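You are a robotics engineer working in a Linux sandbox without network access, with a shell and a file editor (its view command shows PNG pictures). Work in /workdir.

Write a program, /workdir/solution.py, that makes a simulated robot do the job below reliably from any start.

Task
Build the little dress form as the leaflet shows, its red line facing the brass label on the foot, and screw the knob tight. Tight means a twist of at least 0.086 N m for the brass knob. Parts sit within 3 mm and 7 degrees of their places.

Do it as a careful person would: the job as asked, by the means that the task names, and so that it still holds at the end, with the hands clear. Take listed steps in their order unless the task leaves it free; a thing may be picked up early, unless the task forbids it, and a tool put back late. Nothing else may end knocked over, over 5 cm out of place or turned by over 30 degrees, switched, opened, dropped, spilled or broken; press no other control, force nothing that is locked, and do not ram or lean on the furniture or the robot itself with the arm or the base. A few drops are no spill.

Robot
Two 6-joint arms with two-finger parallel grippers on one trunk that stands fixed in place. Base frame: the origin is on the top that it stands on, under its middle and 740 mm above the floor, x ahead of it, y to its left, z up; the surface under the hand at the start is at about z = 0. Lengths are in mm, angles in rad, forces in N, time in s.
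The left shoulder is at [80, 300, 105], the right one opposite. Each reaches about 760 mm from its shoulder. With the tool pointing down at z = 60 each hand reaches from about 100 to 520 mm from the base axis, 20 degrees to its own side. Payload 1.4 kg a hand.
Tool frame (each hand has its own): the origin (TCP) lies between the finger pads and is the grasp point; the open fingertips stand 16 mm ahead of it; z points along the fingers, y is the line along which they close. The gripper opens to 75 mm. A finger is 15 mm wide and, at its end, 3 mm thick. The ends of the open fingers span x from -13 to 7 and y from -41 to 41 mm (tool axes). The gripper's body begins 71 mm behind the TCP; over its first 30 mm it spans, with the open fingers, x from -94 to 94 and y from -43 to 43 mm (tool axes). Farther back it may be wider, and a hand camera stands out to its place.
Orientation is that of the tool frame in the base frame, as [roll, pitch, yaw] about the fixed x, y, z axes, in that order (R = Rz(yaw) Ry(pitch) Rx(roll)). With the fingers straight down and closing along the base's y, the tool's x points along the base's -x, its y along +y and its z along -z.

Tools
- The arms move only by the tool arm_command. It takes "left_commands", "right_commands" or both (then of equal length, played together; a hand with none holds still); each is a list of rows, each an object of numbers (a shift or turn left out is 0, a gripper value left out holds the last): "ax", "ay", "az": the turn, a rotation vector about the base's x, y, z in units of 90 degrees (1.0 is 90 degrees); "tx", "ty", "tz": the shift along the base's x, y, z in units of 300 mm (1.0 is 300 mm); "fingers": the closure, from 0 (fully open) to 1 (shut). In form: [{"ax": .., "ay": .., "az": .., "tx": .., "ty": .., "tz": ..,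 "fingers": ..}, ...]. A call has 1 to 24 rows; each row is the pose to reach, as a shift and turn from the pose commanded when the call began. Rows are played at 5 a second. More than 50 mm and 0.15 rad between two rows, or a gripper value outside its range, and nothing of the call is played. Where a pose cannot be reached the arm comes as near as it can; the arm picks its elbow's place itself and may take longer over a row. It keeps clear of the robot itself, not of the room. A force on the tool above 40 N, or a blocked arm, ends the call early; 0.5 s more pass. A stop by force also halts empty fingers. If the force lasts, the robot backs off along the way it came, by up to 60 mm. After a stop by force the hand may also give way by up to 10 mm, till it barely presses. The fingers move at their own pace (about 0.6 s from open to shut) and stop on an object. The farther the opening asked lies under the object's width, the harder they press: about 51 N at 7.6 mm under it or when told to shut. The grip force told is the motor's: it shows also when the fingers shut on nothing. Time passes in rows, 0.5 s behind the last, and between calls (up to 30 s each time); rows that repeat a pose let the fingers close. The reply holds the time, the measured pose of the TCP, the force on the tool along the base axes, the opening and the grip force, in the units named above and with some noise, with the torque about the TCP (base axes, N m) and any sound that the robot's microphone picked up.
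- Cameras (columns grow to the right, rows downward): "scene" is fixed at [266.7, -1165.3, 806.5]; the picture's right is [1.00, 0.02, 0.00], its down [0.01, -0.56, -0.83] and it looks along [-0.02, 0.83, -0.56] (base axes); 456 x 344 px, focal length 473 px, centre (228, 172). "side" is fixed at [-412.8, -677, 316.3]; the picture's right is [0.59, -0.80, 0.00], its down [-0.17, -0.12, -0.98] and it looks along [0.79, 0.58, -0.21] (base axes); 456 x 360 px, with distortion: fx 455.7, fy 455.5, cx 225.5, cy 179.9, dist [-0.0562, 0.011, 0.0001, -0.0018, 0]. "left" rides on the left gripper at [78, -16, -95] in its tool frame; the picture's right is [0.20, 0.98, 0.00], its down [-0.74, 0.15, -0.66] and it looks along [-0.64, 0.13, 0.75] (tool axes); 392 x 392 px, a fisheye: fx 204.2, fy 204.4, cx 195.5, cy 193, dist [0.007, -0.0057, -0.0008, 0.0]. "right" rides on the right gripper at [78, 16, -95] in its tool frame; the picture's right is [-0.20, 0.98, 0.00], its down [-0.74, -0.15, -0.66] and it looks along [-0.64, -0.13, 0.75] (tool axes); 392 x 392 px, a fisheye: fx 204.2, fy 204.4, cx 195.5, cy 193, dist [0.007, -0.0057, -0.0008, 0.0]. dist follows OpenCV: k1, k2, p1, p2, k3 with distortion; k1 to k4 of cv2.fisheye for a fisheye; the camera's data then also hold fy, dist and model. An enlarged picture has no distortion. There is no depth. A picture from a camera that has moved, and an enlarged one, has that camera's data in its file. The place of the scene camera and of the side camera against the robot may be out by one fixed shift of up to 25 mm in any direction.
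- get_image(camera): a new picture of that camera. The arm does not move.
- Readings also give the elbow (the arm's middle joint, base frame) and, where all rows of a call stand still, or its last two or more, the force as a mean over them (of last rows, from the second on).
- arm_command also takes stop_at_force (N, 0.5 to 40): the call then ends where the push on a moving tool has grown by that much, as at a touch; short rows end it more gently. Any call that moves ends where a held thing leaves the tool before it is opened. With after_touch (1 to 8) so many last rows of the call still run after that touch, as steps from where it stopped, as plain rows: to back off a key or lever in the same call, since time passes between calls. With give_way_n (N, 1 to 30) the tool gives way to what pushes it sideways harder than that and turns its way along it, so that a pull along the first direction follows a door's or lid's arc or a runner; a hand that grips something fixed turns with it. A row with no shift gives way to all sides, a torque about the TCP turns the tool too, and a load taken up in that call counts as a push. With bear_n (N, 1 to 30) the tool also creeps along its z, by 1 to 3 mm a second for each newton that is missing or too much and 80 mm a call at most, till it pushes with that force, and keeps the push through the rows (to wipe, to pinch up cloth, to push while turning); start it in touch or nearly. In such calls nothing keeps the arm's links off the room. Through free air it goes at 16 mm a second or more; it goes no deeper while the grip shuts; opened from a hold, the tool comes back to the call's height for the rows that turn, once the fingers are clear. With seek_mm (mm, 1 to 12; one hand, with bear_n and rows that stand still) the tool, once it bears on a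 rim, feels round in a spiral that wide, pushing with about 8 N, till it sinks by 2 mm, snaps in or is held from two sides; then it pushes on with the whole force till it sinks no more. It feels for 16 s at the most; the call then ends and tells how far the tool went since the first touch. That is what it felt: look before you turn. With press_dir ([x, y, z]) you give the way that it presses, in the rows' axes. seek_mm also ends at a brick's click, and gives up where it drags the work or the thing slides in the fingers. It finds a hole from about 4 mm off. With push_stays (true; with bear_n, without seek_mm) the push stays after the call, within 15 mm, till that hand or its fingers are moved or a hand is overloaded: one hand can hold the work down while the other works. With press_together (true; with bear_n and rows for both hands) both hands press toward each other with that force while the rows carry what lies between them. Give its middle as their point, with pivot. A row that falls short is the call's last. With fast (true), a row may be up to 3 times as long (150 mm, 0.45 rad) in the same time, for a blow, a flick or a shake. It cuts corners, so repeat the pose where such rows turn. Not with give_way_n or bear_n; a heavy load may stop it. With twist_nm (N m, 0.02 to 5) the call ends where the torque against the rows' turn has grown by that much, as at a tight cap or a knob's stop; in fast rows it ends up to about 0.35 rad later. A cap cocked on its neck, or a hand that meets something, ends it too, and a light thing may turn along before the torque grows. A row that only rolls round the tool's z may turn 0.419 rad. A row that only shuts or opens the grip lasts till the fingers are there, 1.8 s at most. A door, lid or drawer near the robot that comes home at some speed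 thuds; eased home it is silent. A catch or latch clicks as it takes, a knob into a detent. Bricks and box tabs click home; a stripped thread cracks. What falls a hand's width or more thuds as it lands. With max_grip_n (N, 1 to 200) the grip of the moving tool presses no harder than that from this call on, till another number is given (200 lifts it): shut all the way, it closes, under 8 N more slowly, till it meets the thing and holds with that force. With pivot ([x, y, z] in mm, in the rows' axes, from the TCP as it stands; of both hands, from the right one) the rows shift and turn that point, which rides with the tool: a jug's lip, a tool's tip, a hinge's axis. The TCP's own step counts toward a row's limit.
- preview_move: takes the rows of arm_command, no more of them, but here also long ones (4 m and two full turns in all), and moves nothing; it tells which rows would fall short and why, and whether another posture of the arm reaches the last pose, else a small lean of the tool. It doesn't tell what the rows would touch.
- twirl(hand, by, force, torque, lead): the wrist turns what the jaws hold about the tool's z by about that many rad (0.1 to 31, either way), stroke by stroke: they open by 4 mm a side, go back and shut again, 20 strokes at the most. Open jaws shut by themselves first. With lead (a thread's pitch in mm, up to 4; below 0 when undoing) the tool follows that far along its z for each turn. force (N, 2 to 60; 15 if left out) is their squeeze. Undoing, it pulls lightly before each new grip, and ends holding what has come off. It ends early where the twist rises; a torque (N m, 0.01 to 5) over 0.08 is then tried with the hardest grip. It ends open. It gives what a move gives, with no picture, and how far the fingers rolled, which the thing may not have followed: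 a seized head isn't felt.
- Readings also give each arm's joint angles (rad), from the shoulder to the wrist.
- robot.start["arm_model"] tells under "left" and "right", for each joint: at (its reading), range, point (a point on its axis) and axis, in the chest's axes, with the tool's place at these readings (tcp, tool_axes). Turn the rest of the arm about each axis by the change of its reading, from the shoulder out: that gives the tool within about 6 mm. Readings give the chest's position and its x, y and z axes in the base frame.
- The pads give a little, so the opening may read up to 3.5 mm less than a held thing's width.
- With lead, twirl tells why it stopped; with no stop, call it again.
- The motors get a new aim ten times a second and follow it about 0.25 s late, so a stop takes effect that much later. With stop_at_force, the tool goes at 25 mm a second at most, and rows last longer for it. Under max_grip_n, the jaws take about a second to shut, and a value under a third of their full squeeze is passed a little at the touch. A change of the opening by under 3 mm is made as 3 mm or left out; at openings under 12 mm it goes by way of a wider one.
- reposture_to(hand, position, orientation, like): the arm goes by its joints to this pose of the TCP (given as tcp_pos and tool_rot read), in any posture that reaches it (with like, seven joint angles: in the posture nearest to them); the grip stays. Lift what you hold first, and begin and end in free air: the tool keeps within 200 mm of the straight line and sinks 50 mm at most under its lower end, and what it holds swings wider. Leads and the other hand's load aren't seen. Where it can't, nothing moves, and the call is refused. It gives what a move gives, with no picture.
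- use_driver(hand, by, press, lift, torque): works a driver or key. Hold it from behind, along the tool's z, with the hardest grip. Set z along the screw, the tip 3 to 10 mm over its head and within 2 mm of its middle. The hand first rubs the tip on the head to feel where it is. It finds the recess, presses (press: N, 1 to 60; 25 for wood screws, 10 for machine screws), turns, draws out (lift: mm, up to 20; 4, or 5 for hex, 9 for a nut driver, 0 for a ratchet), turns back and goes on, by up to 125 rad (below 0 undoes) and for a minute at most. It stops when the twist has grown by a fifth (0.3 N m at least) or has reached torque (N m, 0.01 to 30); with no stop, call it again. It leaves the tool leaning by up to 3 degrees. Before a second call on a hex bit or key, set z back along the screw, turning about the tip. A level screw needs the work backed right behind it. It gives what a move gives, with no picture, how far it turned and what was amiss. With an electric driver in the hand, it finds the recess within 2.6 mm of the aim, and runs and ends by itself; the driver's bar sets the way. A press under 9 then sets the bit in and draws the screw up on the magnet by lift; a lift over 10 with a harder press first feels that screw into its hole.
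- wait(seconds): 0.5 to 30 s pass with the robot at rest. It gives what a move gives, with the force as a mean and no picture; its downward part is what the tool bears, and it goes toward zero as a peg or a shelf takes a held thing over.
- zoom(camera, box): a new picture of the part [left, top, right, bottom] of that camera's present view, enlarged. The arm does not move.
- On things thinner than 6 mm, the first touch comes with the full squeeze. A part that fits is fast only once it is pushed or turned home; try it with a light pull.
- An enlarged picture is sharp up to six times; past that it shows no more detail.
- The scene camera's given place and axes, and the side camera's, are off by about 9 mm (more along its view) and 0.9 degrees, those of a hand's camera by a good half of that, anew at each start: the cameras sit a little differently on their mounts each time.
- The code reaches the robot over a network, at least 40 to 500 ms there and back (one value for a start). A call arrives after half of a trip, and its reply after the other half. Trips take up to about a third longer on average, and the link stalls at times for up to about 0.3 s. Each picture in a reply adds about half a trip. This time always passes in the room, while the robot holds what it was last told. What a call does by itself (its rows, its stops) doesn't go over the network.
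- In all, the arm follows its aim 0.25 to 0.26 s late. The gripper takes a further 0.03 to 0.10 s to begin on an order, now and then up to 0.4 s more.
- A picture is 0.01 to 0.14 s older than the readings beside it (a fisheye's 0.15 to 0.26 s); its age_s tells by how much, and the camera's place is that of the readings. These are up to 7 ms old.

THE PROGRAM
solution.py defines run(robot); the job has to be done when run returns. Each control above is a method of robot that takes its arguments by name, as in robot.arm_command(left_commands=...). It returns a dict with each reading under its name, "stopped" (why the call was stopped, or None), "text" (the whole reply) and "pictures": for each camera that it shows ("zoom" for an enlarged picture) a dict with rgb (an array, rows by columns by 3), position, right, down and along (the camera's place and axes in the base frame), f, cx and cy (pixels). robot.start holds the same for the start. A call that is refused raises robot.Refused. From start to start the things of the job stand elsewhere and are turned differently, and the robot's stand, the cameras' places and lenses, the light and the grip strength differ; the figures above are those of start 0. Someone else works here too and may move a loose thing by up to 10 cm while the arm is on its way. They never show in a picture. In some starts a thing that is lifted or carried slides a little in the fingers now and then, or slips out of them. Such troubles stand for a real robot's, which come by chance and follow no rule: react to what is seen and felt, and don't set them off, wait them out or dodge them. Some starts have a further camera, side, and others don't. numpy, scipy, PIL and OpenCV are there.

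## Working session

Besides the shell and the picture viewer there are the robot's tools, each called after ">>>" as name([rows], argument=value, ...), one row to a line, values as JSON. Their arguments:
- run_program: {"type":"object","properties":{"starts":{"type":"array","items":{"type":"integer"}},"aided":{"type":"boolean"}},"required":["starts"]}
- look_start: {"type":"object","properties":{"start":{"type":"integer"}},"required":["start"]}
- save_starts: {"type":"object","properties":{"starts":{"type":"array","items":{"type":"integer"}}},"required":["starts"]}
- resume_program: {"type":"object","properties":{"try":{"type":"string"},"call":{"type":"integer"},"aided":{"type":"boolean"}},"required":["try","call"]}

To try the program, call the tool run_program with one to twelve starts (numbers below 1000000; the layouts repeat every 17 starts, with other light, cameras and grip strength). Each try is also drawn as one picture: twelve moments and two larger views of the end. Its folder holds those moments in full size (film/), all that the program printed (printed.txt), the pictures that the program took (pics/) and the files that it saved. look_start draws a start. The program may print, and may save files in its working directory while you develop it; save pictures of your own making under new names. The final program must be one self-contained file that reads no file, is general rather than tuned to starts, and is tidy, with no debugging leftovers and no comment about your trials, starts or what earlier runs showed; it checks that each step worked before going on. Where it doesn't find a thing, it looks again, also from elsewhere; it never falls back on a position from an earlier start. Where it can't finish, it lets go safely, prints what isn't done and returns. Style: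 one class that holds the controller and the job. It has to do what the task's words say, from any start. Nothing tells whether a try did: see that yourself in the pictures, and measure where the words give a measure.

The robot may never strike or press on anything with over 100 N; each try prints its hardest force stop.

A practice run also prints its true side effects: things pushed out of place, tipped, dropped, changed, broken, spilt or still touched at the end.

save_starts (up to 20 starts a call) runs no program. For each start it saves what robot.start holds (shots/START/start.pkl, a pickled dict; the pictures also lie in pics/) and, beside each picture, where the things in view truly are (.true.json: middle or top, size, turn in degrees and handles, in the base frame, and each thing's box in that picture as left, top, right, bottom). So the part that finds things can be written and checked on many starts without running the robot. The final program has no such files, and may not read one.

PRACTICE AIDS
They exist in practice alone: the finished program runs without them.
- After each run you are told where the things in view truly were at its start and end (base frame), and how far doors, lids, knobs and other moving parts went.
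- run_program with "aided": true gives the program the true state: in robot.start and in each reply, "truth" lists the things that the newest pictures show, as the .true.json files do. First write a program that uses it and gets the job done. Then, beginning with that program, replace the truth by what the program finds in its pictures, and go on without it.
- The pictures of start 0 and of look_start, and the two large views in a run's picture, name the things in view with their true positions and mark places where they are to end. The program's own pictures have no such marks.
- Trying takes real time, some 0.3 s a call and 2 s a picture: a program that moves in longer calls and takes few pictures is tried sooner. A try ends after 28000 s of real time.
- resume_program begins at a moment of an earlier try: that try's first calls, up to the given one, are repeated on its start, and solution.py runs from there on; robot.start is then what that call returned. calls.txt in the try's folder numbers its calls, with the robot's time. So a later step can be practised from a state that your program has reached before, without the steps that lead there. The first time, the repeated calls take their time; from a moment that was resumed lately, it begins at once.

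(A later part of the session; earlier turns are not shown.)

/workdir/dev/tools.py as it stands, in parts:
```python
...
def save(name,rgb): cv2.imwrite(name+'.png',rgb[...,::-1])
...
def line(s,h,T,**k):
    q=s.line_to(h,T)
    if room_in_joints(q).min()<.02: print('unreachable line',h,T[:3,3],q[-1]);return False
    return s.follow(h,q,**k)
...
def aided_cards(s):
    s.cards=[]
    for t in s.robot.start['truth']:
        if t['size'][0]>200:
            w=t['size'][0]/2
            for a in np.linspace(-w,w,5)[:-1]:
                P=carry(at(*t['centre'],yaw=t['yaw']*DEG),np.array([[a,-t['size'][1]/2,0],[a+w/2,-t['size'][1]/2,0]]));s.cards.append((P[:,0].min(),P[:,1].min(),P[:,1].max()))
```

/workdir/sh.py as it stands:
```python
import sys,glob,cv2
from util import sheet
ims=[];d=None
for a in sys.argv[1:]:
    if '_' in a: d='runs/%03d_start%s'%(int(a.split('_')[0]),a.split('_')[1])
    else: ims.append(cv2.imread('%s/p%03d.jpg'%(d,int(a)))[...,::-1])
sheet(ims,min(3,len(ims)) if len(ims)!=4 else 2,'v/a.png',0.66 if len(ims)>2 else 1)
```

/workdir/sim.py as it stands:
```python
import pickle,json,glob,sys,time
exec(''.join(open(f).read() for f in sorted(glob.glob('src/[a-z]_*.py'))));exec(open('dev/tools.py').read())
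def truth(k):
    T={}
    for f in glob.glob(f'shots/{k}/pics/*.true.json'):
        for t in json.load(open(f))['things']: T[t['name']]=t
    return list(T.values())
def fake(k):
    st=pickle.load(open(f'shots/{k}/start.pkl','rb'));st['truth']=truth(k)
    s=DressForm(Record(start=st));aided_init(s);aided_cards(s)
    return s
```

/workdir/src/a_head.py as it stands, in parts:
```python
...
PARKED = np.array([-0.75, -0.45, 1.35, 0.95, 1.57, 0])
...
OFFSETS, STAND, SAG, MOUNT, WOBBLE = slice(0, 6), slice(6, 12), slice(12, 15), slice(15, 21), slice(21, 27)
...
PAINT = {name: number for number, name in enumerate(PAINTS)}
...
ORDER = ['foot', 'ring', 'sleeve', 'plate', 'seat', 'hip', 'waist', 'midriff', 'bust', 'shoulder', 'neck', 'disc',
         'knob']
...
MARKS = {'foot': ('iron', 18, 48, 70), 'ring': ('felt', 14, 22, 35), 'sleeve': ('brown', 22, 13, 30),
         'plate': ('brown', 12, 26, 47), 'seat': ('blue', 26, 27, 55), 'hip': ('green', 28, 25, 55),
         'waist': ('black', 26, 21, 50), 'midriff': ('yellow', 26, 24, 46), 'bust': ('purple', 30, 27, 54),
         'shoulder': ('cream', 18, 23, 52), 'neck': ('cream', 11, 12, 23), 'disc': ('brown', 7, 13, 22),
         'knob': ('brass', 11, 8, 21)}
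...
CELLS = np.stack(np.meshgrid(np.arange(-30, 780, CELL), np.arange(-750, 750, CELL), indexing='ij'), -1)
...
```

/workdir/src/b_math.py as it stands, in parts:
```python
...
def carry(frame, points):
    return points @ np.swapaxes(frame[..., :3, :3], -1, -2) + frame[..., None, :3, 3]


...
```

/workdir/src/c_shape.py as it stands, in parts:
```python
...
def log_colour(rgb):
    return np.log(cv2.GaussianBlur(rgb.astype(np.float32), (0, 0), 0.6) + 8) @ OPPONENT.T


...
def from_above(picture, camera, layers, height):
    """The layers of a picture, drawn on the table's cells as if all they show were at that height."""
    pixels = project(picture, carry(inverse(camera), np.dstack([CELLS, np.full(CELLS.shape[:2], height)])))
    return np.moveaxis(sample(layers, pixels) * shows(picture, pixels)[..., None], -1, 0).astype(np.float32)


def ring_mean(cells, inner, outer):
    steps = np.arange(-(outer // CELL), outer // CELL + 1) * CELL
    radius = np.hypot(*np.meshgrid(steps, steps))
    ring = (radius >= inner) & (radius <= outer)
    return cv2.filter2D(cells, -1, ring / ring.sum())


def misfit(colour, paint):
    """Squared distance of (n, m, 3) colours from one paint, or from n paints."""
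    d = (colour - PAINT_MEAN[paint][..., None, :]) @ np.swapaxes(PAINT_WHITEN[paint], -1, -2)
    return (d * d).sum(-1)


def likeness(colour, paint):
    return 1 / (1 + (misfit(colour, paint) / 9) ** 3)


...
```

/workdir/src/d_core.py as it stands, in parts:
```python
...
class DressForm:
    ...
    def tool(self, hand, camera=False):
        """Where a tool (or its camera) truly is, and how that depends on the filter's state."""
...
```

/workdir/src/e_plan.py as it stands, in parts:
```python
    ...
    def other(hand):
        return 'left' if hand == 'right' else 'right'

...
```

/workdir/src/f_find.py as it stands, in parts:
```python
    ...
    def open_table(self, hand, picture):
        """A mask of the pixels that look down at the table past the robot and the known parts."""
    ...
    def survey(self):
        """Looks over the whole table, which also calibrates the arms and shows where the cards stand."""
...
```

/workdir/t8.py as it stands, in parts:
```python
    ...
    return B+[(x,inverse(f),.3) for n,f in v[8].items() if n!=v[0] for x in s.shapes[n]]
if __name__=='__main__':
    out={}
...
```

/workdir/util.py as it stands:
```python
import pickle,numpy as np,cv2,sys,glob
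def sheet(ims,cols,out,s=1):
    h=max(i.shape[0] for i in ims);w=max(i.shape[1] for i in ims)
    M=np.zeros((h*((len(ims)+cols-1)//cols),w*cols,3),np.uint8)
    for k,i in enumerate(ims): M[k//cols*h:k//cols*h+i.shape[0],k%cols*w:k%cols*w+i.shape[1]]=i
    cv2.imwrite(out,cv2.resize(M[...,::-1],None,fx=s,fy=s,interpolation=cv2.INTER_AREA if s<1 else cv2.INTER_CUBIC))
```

```bash
cd /workdir; for k in 0 3 5; do echo "== $k"; grep -E '<|!|lose|FAIL' runs/033_start$k/log.txt | sed 's/^ *//' | cut -c1-110 | tr '\n' ';' | cut -c1-3300; echo; done
```

```text
== 0
p002 l <slee 522,234 q0.46 f1.0> <disc 528,234 q0.99 f1.0> <plat 528,231 q0.29 f1.0>;p003 l <seat 375,363 q0.89 f0.0> <knob 357,345 q0.45 f1.0>;p004 l <seat 414,378 q0.91 f0.0>;p005 l <bust 477,126 q0.92 f0.7> <neck 465,138 q0.20 f1.0> <knob 465,138 q0.36 f1.0> <shou 462,135 q0.21 f0.4>;p006 l <foot 540,546 q0.16 f-1.0>;p007 l <wais 330,615 q0.17 f0.2> <ring 318,630 q0.16 f1.0> <foot 354,627 q0.04 f-1.0> <knob 300,624 q0.34 f1.0;p008 l <wais 582,459 q0.31 f0.4> <ring 597,471 q0.17 f1.0> <shou 603,447 q0.29 f0.4>;p009 l <wais 468,159 q0.03 f-0.0>;p010 l <ring 582,63 q0.19 f1.0>;p011 l <foot 777,612 q0.07 f-1.0>;p012 l <shou 603,348 q0.27 f0.4>;p013 l <slee 501,90 q0.36 f1.0>;p015 l <neck 327,225 q0.97 f1.0> <knob 321,231 q0.59 f1.0> <shou 327,228 q0.20 f-0.1> <midr 324,222 q0.17 f0.0;p016 l <seat 366,357 q0.86 f0.0> <knob 348,339 q0.42 f1.0> <shou 354,342 q0.32 f-0.0>;p017 l <wais 612,588 q0.00 f0.1>;p018 l <wais 375,579 q0.00 f-0.0> <foot 399,588 q0.03 f-1.0> <ring 366,600 q0.15 f1.0> <slee 363,585 q0.07 f1.;p019 l <foot 375,462 q0.05 f-1.0>;p020 l <foot 381,510 q0.01 f-1.0>;p021 l <wais 276,579 q0.15 f-0.2> <ring 297,600 q0.18 f1.0>;p022 l <ring 654,606 q0.10 f1.0> <knob 675,609 q0.23 f1.0> <slee 645,591 q0.07 f1.0>;p023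 l <shou 564,342 q0.46 f0.3>;p024 l <plat 381,612 q0.17 f1.0>;p025 l <slee 399,372 q0.08 f1.0>;p027 l <seat 369,360 q0.88 f0.0> <knob 348,348 q0.42 f1.0>;p028 l <foot 387,525 q0.05 f-1.0>;p029 l <wais 474,597 q0.00 f0.0> <ring 483,615 None> <slee 459,600 None> <knob 459,612 None> <plat 489,621 Non;p030 l <wais 549,417 q0.39 f0.2> <ring 561,393 q0.37 f1.0> <hip 555,414 q0.39 f0.2>;p031 l <foot 159,402 q0.02 f-1.0>;p032 l <wais 372,597 q0.16 f0.3> <slee 381,600 q0.13 f1.0> <plat 381,624 q0.17 f1.0>;p033 l <shou 579,435 q0.53 f0.4> <ring 564,456 q0.35 f1.0>;p034 l <foot 678,633 q0.02 f-1.0> <slee 675,606 q0.11 f1.0>;p035 l <knob 123,363 q0.39 f1.0>;p037 l <foot 291,468 q0.00 f-1.0>;p038 l <foot 348,492 q0.04 f-1.0>;p039 l <foot 456,492 q0.05 f-1.0>;p040 l <wais -30,504 q0.16 f0.2>;p041 l <seat 369,360 q0.86 f0.3> <knob 354,339 q0.43 f1.0>;p042 l <wais 153,354 q0.05 f0.0> <ring 144,360 q0.08 f1.0> <knob 132,357 q0.33 f1.0>;p043 l <wais 45,570 q0.16 f0.2> <ring 24,591 q0.12 f1.0>;p044 l <ring -30,588 q0.13 f1.0>;p045 l <shou 564,354 q0.40 f1.0>;p046 l <shou 564,435 q0.35 f0.8>;p048 l <shou 528,-57 q0.30 f0.9> <wais 546,-57 q0.94 f0.6> <knob 531,-45 q0.68 f1.0> <slee 558,-63 q0.49 f1.0>;p049 l <foot 777,-45 q0.06 f-1.0> <ring 777,-72 q0.21 f1.0> <ring 777,-18 q0.22 f1.0> <plat 777,-60 q0.21 f1.0;p050 l <seat 363,354 q0.89 f0.8> <knob 351,333 q0.30 f1.0> <shou 357,333 None>;p051 l <foot 447,264 q0.06 f-1.0>;p052 l <foot 441,312 q0.06 f-1.0>;p053 l <hip 549,72 q0.16 f0.0>;p054 l <ring 642,600 q0.13 f1.0> <slee 624,585 q0.06 f1.0>;p055 l <slee 264,90 None>;p056 l <plat 561,-66 None>;p057 l <knob 594,-84 None>;p058 l <shou 564,429 q0.37 f0.3>;p060 l <foot 333,-117 q0.91 f0.3>;p061 l <slee 210,-48 q0.96 f1.0> <plat 225,-66 q0.40 f1.0>;p062 l <shou 198,-378 q1.00 f1.0> <midr 189,-357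 q0.39 f0.9> <midr 195,-402 q0.38 f0.1> <knob 201,-357 q0.40 f;p063 l <midr 174,-234 q0.94 f1.0> <knob 165,-222 q0.47 f1.0>;p064 l <ring 498,-162 q0.99 f1.0>;p065 l <plat 225,60 q0.99 f1.0>;p066 l <hip 399,-279 q0.89 f0.0>;p067 l <foot 252,195 q0.07 f-1.0>;

== 3
p002 l <slee 417,225 q0.97 f1.0> <disc 429,222 q0.74 f1.0> <plat 432,222 q0.29 f1.0>;p003 l <neck 486,180 q0.98 f1.0> <knob 480,186 q0.27 f1.0> <shou 480,180 q0.23 f0.5>;p004 l <ring 354,747 q0.13 f1.0> <plat 372,747 q0.18 f1.0> <knob 339,747 q0.21 f1.0>;p005 l <foot 390,747 q0.11 f-1.0>;p006 l <wais 525,105 q0.04 f0.1> <foot 552,108 q0.17 f-1.0> <shou 540,93 q0.08 f-0.0> <knob 516,99 None>;p007 l <wais 495,261 q0.29 f0.2> <ring 507,252 q0.34 f1.0>;p008 l <wais 501,552 q0.46 f-0.1> <shou 519,558 q0.39 f0.5>;p009 l <foot 450,597 q0.11 f-1.0>;p010 l <ring 540,681 None>;p011 l <bust 369,237 q0.95 f0.7>;p013 l <disc 285,339 q1.00 f1.0> <plat 282,339 q0.14 f1.0>;p014 l <wais 492,747 q0.15 f-0.2> <foot 507,744 q0.03 f-1.0>;p015 l <seat 234,459 q0.95 f0.0> <knob 228,435 q0.45 f1.0> <shou 228,441 q0.36 f-0.0>;p016 l <wais 330,669 q0.03 f0.0> <ring 336,681 None> <plat 336,699 q0.05 f1.0>;p017 l <wais 321,747 q0.05 f0.0>;p018 l <foot 315,705 q0.09 f-1.0>;p019 l <foot 708,114 q0.15 f-1.0>;p020 l <ring 543,243 q0.34 f1.0> <hip 531,249 q0.11 f0.0>;p021 l <ring 723,159 q0.40 f1.0>;p022 l <shou 555,615 q0.39 f0.4>;p023 l <knob 204,258 None>;p024 l <shou 549,519 q0.41 f1.0>;p025 l !disc 0.00;p026 l !disc 0.04;24  lose disc #35;p027 l <foot 255,747 q0.00 f-1.0> <wais 225,747 q0.19 f0.2>;p028 l <foot 363,579 q0.04 f-1.0>;p029 l <foot 78,747 q0.09 f-1.0> <knob 72,747 q0.37 f1.0>;p030 l <seat 240,441 q0.91 f0.0> <knob 237,414 q0.37 f1.0>;p031 l <ring 219,747 q0.12 f1.0> <knob 207,747 q0.17 f1.0>;p032 l <ring 18,747 q0.11 f1.0> <shou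 6,747 q0.17 f0.3>;p033 l <ring 507,747 None> <plat 513,747 q0.21 f1.0> <disc 498,747 None>;p034 l <wais 498,705 q0.00 f-0.0>;p035 l <wais 102,717 q0.04 f0.1>;p036 l <plat 393,747 q0.21 f1.0> <disc 369,747 q0.19 f1.0>;p037 l <plat 354,747 q0.15 f1.0>;p038 l <shou 549,588 q0.37 f0.4>;p039 l <disc 588,747 q0.18 f1.0>;p040 l <shou 546,498 q0.38 f0.9>;p042 l <disc 291,324 q1.00 f1.0> <plat 294,324 q0.15 f1.0>;p043 l <foot 147,747 q0.03 f-1.0> <ring 138,747 q0.22 f1.0>;p044 l <foot 390,555 q0.00 f-1.0>;p045 l <foot 423,414 q0.00 f-1.0>;p046 l <seat 237,447 q0.92 f0.0> <knob 237,420 q0.37 f1.0> <shou 243,426 q0.34 f-0.0>;p047 l <ring 264,747 q0.13 f1.0> <wais 276,747 q0.17 f0.2> <knob 276,747 q0.15 f1.0>;p048 l <ring 183,747 None> <wais 180,747 q0.23 f0.0>;p049 l <wais 108,747 q0.18 f0.2>;p050 l <knob 312,747 q0.16 f1.0>;p051 l <shou 555,597 q0.35 f0.4>;p052 l <shou 552,507 q0.34 f1.0>;p053 l <plat 402,747 q0.18 f1.0>;p054 l <plat 540,747 q0.22 f1.0>;p056 l <knob 309,21 q0.91 f1.0>;p057 l <foot 213,177 q0.98 f1.0> <plat 240,168 q0.39 f1.0>;p058 l <ring 486,78 q1.00 f1.0>;p059 l <seat 246,447 q0.94 f0.0> <shou 243,420 q0.36 f-0.0>;p060 l <plat 369,747 q0.24 f1.0>;p061 l <wais 231,150 q0.16 f0.0>;p062 l <wais 252,189 None>;p063 l <wais 384,75 q0.99 f1.0> <plat 402,93 q0.41 f1.0> <shou 378,78 q0.38 f0.7>;p064 l <hip 414,-84 q0.97 f1.0> <shou 399,-72 q0.41 f0.4>;p066 l <shou 276,-264 q0.67 f-1.0> <midr 264,-264 q0.46 f0.8>;p067 l <midr 159,-168 q0.92 f0.0> <shou 153,-156 q0.25 f-0.0>;p068 l <plat 201,21 q0.99 f1.0>;p070 l <shou 282,-279 q1.00 f1.0> <midr 282,-276 q0.38 f0.8>;p071 l <midr 165,-174 q0.92 f0.5>;p082 l <seat 243,453 q0.96 f0.5>;

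== 5
p002 l <seat 297,426 q0.91 f0.0>;p003 l <wais 429,180 q0.98 f1.0> <neck 420,192 q0.40 f1.0> <shou 420,183 q0.46 f0.4> <plat 444,159 q0.54 f1.0>;p004 l <foot 507,552 q0.04 f-1.0>;p005 l <foot 528,600 q0.14 f-1.0>;p006 l <shou 573,492 q0.38 f0.5>;p007 l <ring 345,696 q0.11 f1.0>;p008 l <knob 465,141 None> <neck 462,141 None> <disc 465,138 None>;p009 l <ring 540,129 q0.39 f1.0>;p010 l <ring 597,684 q0.09 f1.0>;p011 l <shou 567,399 q0.31 f0.4>;p013 l <seat 294,375 q0.91 f0.0> <knob 285,354 q0.45 f1.0> <neck 282,357 q0.14 f1.0>;p014 l <bust 318,264 q0.89 f0.5> <knob 297,252 q0.37 f1.0>;p015 l <foot 561,639 q0.03 f-1.0>;p016 l <foot 411,621 q0.01 f-1.0>;p017 l <ring 402,654 None>;p018 l <ring 591,654 q0.10 f1.0>;p019 l <foot 387,573 q0.07 f-1.0>;p020 l <shou 567,492 q0.33 f0.4> <ring 546,492 q0.32 f1.0> <hip 549,486 q0.30 f0.2> <neck 558,480 q0.49 f1.0>;p021 l <shou 555,396 q0.43 f0.3>;p022 l <hip 612,531 q0.32 f0.3>;p023 l <knob 627,657 q0.19 f1.0>;p025 l <seat 294,378 q0.90 f0.0>;p026 l <seat 300,411 q0.91 f0.0>;p027 l <foot 387,519 q0.02 f-1.0>;p028 l <foot 519,645 q0.03 f-1.0> <ring 498,663 None> <plat 513,675 q0.22 f1.0>;p029 l <foot 639,669 q0.07 f-1.0> <ring 609,663 q0.12 f1.0>;p030 l <shou 564,399 q0.40 f1.0> <neck 558,390 q0.53 f1.0>;p031 l <ring 168,660 q0.13 f1.0>;p032 l <shou 561,489 q0.48 f0.8>;p033 l <knob 480,663 None> <slee 477,648 None> <disc 492,675 None>;p034 l <slee 402,645 q0.09 f1.0> <plat 402,672 q0.16 f1.0>;p036 l <seat 294,375 q0.90 f0.0> <knob 294,351 q0.38 f1.0> <neck 294,351 q0.15 f1.0>;p037 l <foot 447,552 q0.00 f-1.0>;p038 l <foot 573,642 q0.03 f-1.0>;p039 l <foot 162,414 q0.00 f-1.0>;p040 l <ring 618,654 q0.11 f1.0>;p041 l <ring 33,645 q0.12 f1.0>;p042 l <ring -21,645 q0.13 f1.0>;p043 l <shou 561,486 q0.38 f0.3>;p044 l <shou 558,396 q0.44 f1.0>;p046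 l <foot 450,-24 q0.96 f1.0> <slee 480,-21 q0.20 f1.0> <plat 477,-15 q0.35 f1.0>;p047 l <shou 252,120 q0.99 f1.0> <neck 273,132 q0.34 f1.0> <midr 252,120 q0.45 f0.0> <neck 228,123 q0.40 f1.0>;p048 l <disc 330,132 q1.00 f1.0> <slee 324,132 q0.33 f1.0> <plat 330,132 q0.16 f1.0>;p049 l <seat 291,375 q0.93 f0.0> <neck 288,354 q0.25 f1.0> <knob 291,351 q0.42 f1.0>;p050 l <ring 777,36 q0.22 f1.0> <knob 777,42 q0.24 f1.0>;p051 l <ring 567,-87 q0.23 f1.0>;p052 l <ring 552,129 q0.28 f1.0> <hip 540,126 q0.22 f-0.1>;p053 l <plat 417,-15 None> <slee 426,12 q0.20 f1.0>;p055 l <neck 270,-66 q0.98 f1.0> <knob 270,-60 q0.46 f1.0> <midr 258,-57 q0.10 f0.5>;p056 l <ring 192,-273 q0.99 f1.0>;p057 l <plat 159,-96 q0.98 f1.0> <slee 165,-81 q0.34 f1.0>;p058 l <knob 486,-315 q0.79 f1.0>;p059 l <midr 426,-219 q0.92 f0.9>;p060 l <slee 132,-117 q0.25 f1.0>;p061 l <hip 516,132 q0.13 f0.0>;p063 l <slee 573,-66 q0.12 f1.0>;p065 l <slee 135,189 q0.97 f1.0>;p066 l <seat 297,378 q0.95 f0.3>;p067 l <hip 543,-60 q0.09 f0.0>;p069 r <hip 585,-393 q0.93 f0.9>;p073 r foot 0.95 midr 0.77 ring 0.94 neck 1.00 !knob 0.50;p075 r plat 0.92 foot 0.83 shou 0.93 midr 0.87 slee 0.89 neck 1.00 disc 0.85 !knob 0.50;p080 l <seat 297,414 q0.92 f0.0>;p082 l <seat 300,414 q0.90 f0.0>;p083 l <seat 294,381 q0.92 f0.0>;p085 l <seat 300,414 q0.89 f0.0>;p086 l <seat 294,381 q0.91 f0.0>;p088 l <seat 294,378 q0.93 f0.0>;p094 l <seat 288,381 q0.96 f0.5>;
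```

```bash
cd /workdir; python sh.py 33_5 2 13 49 66 80 94
```

```text
(no output)
```

View /workdir/v/a.png

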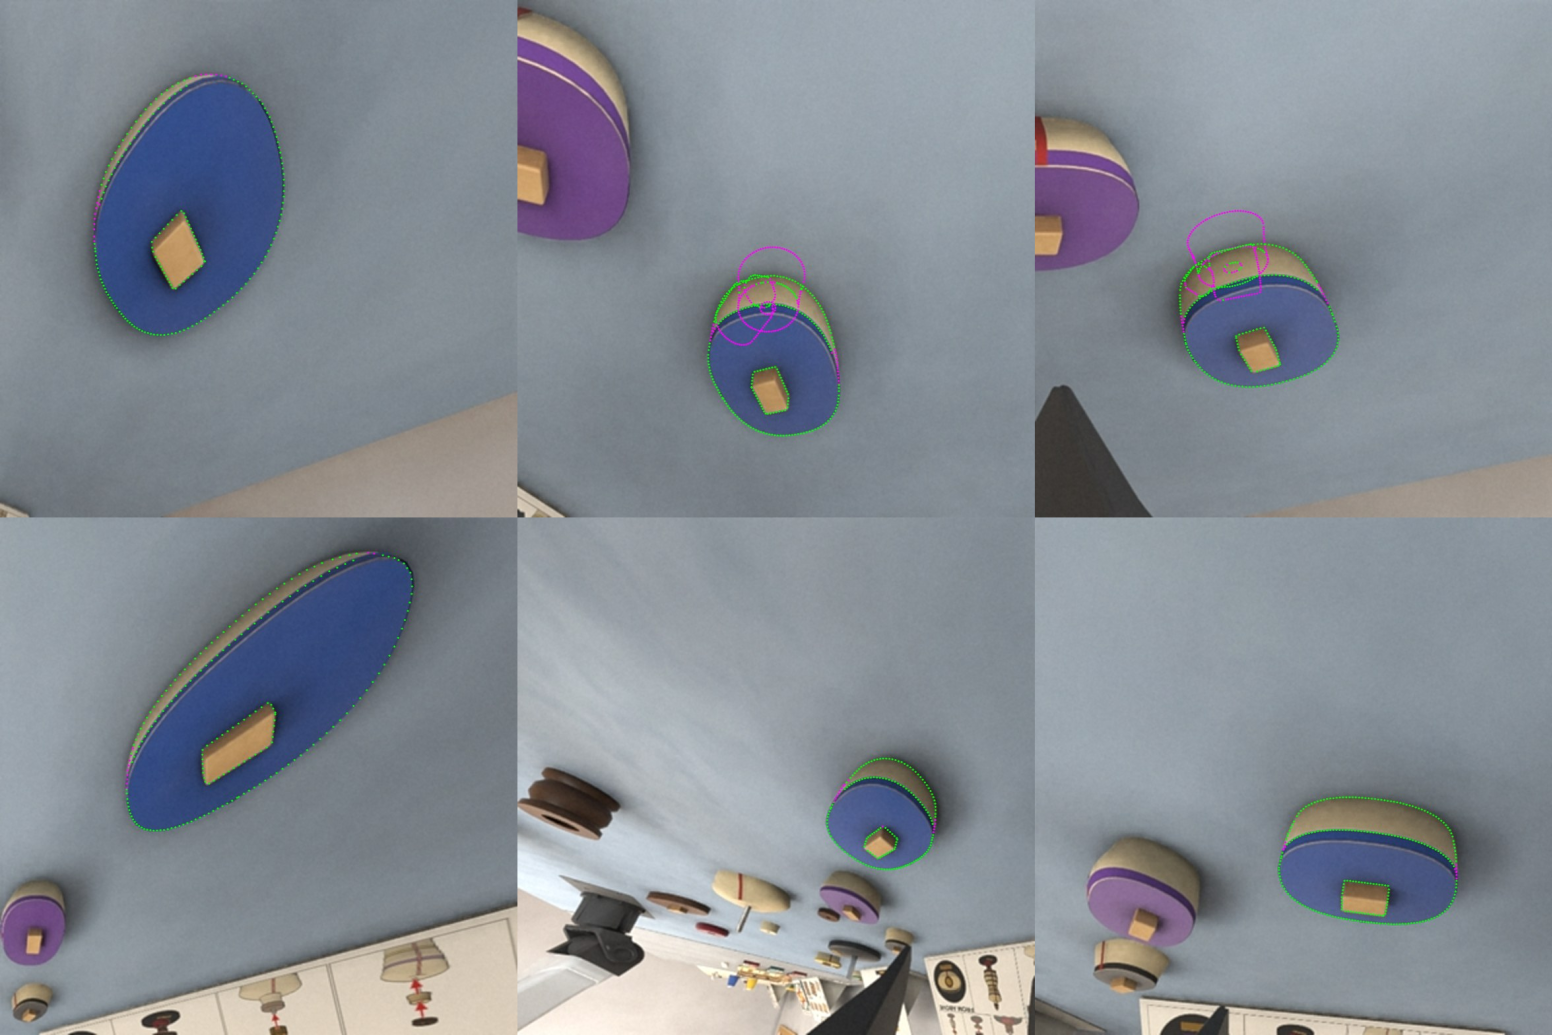

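```bash
cd /workdir; cat > t13.py <<'E'
from sim import *
from util import sheet
def load(d):
    D=pickle.load(open(d+'/survey.pkl','rb'));k=int(d.split('start')[1])%17;s=fake(k);s.arms=D['arms'];s.poses={};V=[]
    for h,q,rgb,m in D['views']:
        p=Record(**vars(s.arms[h].lens));p.rgb=rgb;p.colour=(log_colour(rgb)-s.arms[h].table).astype(np.float32);V.append((h,q,p,m.astype(np.float32)))
    return s,D,V
def put(s,h,q):
    s.arms[h].angles=q;s.arms[s.other(h)].angles=PARKED;s.arms[h].errors[WOBBLE]=0
if __name__=='__main__':
    ims=[]
    for d in sorted(glob.glob('runs/033_*')):
        s,D,V=load(d);bare=0;seen=0
        for h,q,p,m in V:
            put(s,h,q);b,w=from_above(p,s.tool(h,True)[0],np.dstack([likeness(p.colour,0)*m,m]),0);bare=bare+b;seen=seen+w
        im=np.dstack([bare/(seen+.01)*255,bare.clip(0,1)*255,(seen<.5)*255]).astype(np.uint8).copy()
        s.robot.start['truth']=list(D['truth'].values());aided_cards(s)
        for f,lo,hi in s.cards: cv2.line(im,(int((lo+750)/3),int((f+30)/3)),(int((hi+750)/3),int((f+30)/3)),(255,0,0))
        ims.append(im[::-1,::-1])
    sheet(ims,2,'v/a.png',1.5)
E
python t13.py
```

```text
(no output)
```

View /workdir/v/a.png

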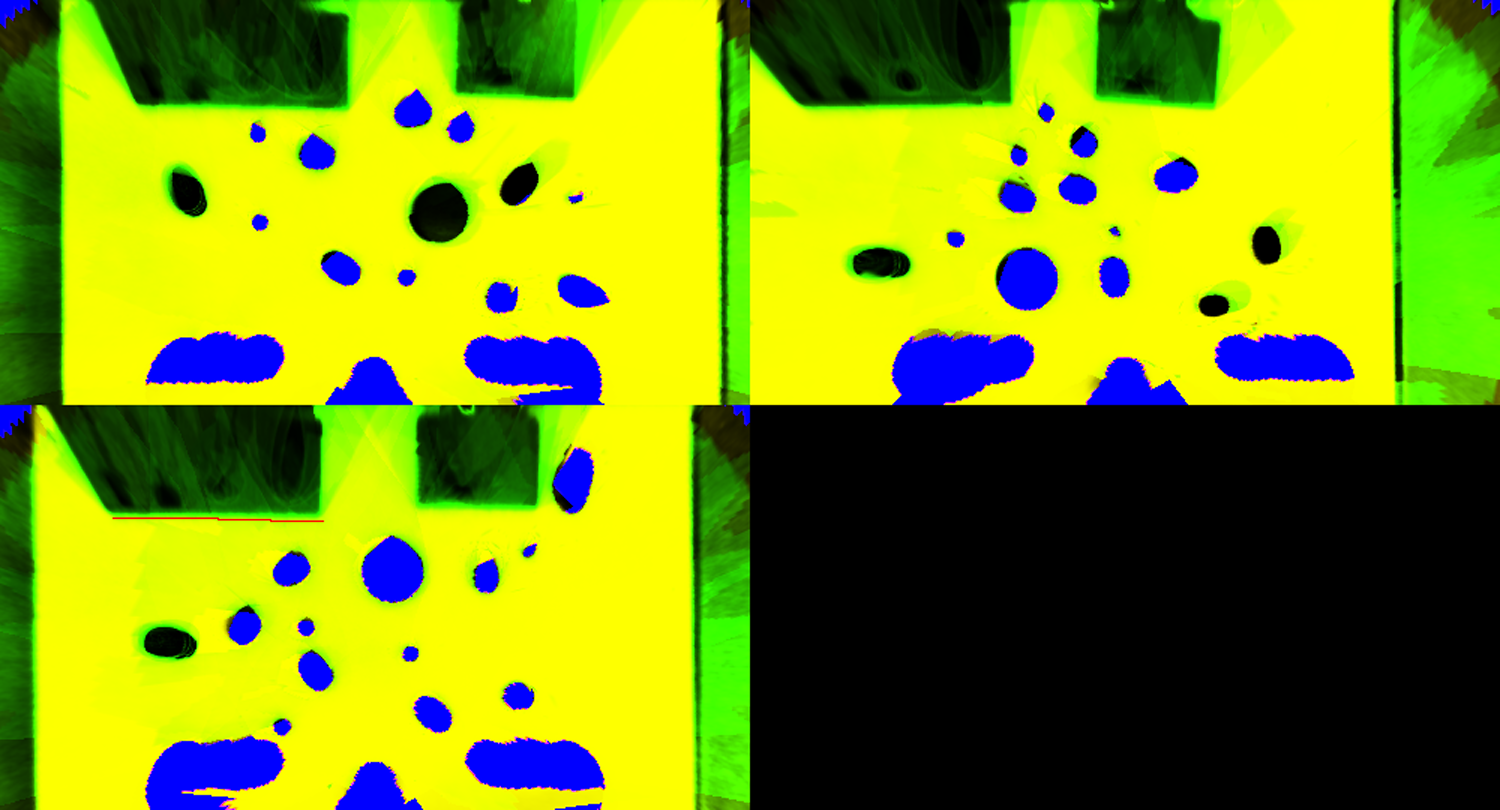

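```bash
cd /workdir; cat > t14.py <<'E'
from t13 import *
R=[]
for d in sorted(glob.glob('runs/033_*')):
    s,D,V=load(d)
    for h,q,p,m in V:
        put(s,h,q);cam=s.tool(h,True)[0];mask=s.open_table(h,p);tab=1/(1+(misfit(p.colour,0)/5)**3)
        for name in ORDER:
            paint,height,inner,outer=MARKS[name];like=likeness(p.colour,PAINT[paint])
            own,bare,b2,seen=from_above(p,cam,np.dstack([like*(1-likeness(p.colour,0))*mask,likeness(p.colour,0)*mask,tab*mask,mask]),height)
            around=ring_mean(seen,outer,outer+12);o=ring_mean(own,0,inner);b=ring_mean(bare,outer,outer+12)/(around+.01);bb=ring_mean(b2,outer,outer+12)/(around+.01)
            sc=o*np.minimum(1,1.2*b)*(around>.5)
            for i,j in np.argwhere((sc>.25)&(sc==cv2.dilate(sc,np.ones((15,15))))):
                c=CELLS[i,j];dist={n:np.hypot(*(c-carry(T,np.array([[0,0,12.]]))[0,:2])) for n,T in D['poses'].items()};nn=min(dist,key=dist.get)
                kind=0 if dist[name]<18 else 1 if dist[nn]<50 else 2
                R.append((kind,ORDER.index(name),o[i,j],b[i,j],bb[i,j],np.linalg.norm(cam[:3,3]-[*c,0]),*c))
R=np.array(R);np.save('cand.npy',R)
for k in range(3):
    r=R[R[:,0]==k];print(k,len(r));print(np.percentile(r[:,2:6],[5,25,50,75,95],axis=0).T)
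for i,n in enumerate(ORDER):
    r=R[R[:,1]==i];g=(r[:,2]>.45)&(r[:,4]>.6)&(r[:,5]<500);print(n,[((r[:,0]==k).sum(),(g&(r[:,0]==k)).sum()) for k in range(3)],np.percentile(r[r[:,0]==0,2],[10,50]))
E
python t14.py | sed 's/np.int64//g'
```

```text
0 168
[[  0.61   0.79   0.93   0.97   1.  ]
 [  0.59   0.78   0.85   0.93   0.98]
 [  0.31   0.69   0.79   0.88   0.98]
 [245.81 294.44 357.96 440.75 585.92]]
1 1291
[[  0.3    0.5    0.69   0.86   0.98]
 [  0.38   0.51   0.62   0.8    0.96]
 [  0.21   0.43   0.55   0.74   0.94]
 [258.1  320.08 392.88 474.14 613.45]]
2 1920
[[  0.35   0.48   0.64   0.76   0.9 ]
 [  0.35   0.44   0.52   0.6    0.81]
 [  0.18   0.33   0.4    0.49   0.73]
 [357.89 436.8  516.63 591.25 655.76]]
foot [((10), (7)), ((43), (5)), ((208), (0))] [0.68 0.93]
ring [((17), (12)), ((60), (3)), ((457), (3))] [0.72 0.95]
sleeve [((9), (6)), ((166), (35)), ((140), (4))] [0.95 0.97]
plate [((11), (9)), ((128), (34)), ((43), (0))] [0.71 0.79]
seat [((7), (5)), ((13), (11)), ((0), (0))] [0.65 0.8 ]
hip [((9), (8)), ((10), (6)), ((55), (2))] [0.62 0.75]
waist [((10), (5)), ((119), (13)), ((483), (17))] [0.64 0.71]
midriff [((15), (12)), ((54), (18)), ((19), (4))] [0.62 0.85]
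bust [((10), (8)), ((12), (5)), ((0), (0))] [0.58 0.77]
shoulder [((8), (6)), ((122), (56)), ((80), (0))] [0.95 0.98]
neck [((22), (13)), ((181), (15)), ((101), (2))] [0.96 0.98]
disc [((17), (10)), ((132), (15)), ((122), (0))] [0.91 0.95]
knob [((23), (16)), ((251), (23)), ((212), (0))] [0.88 0.98]
```

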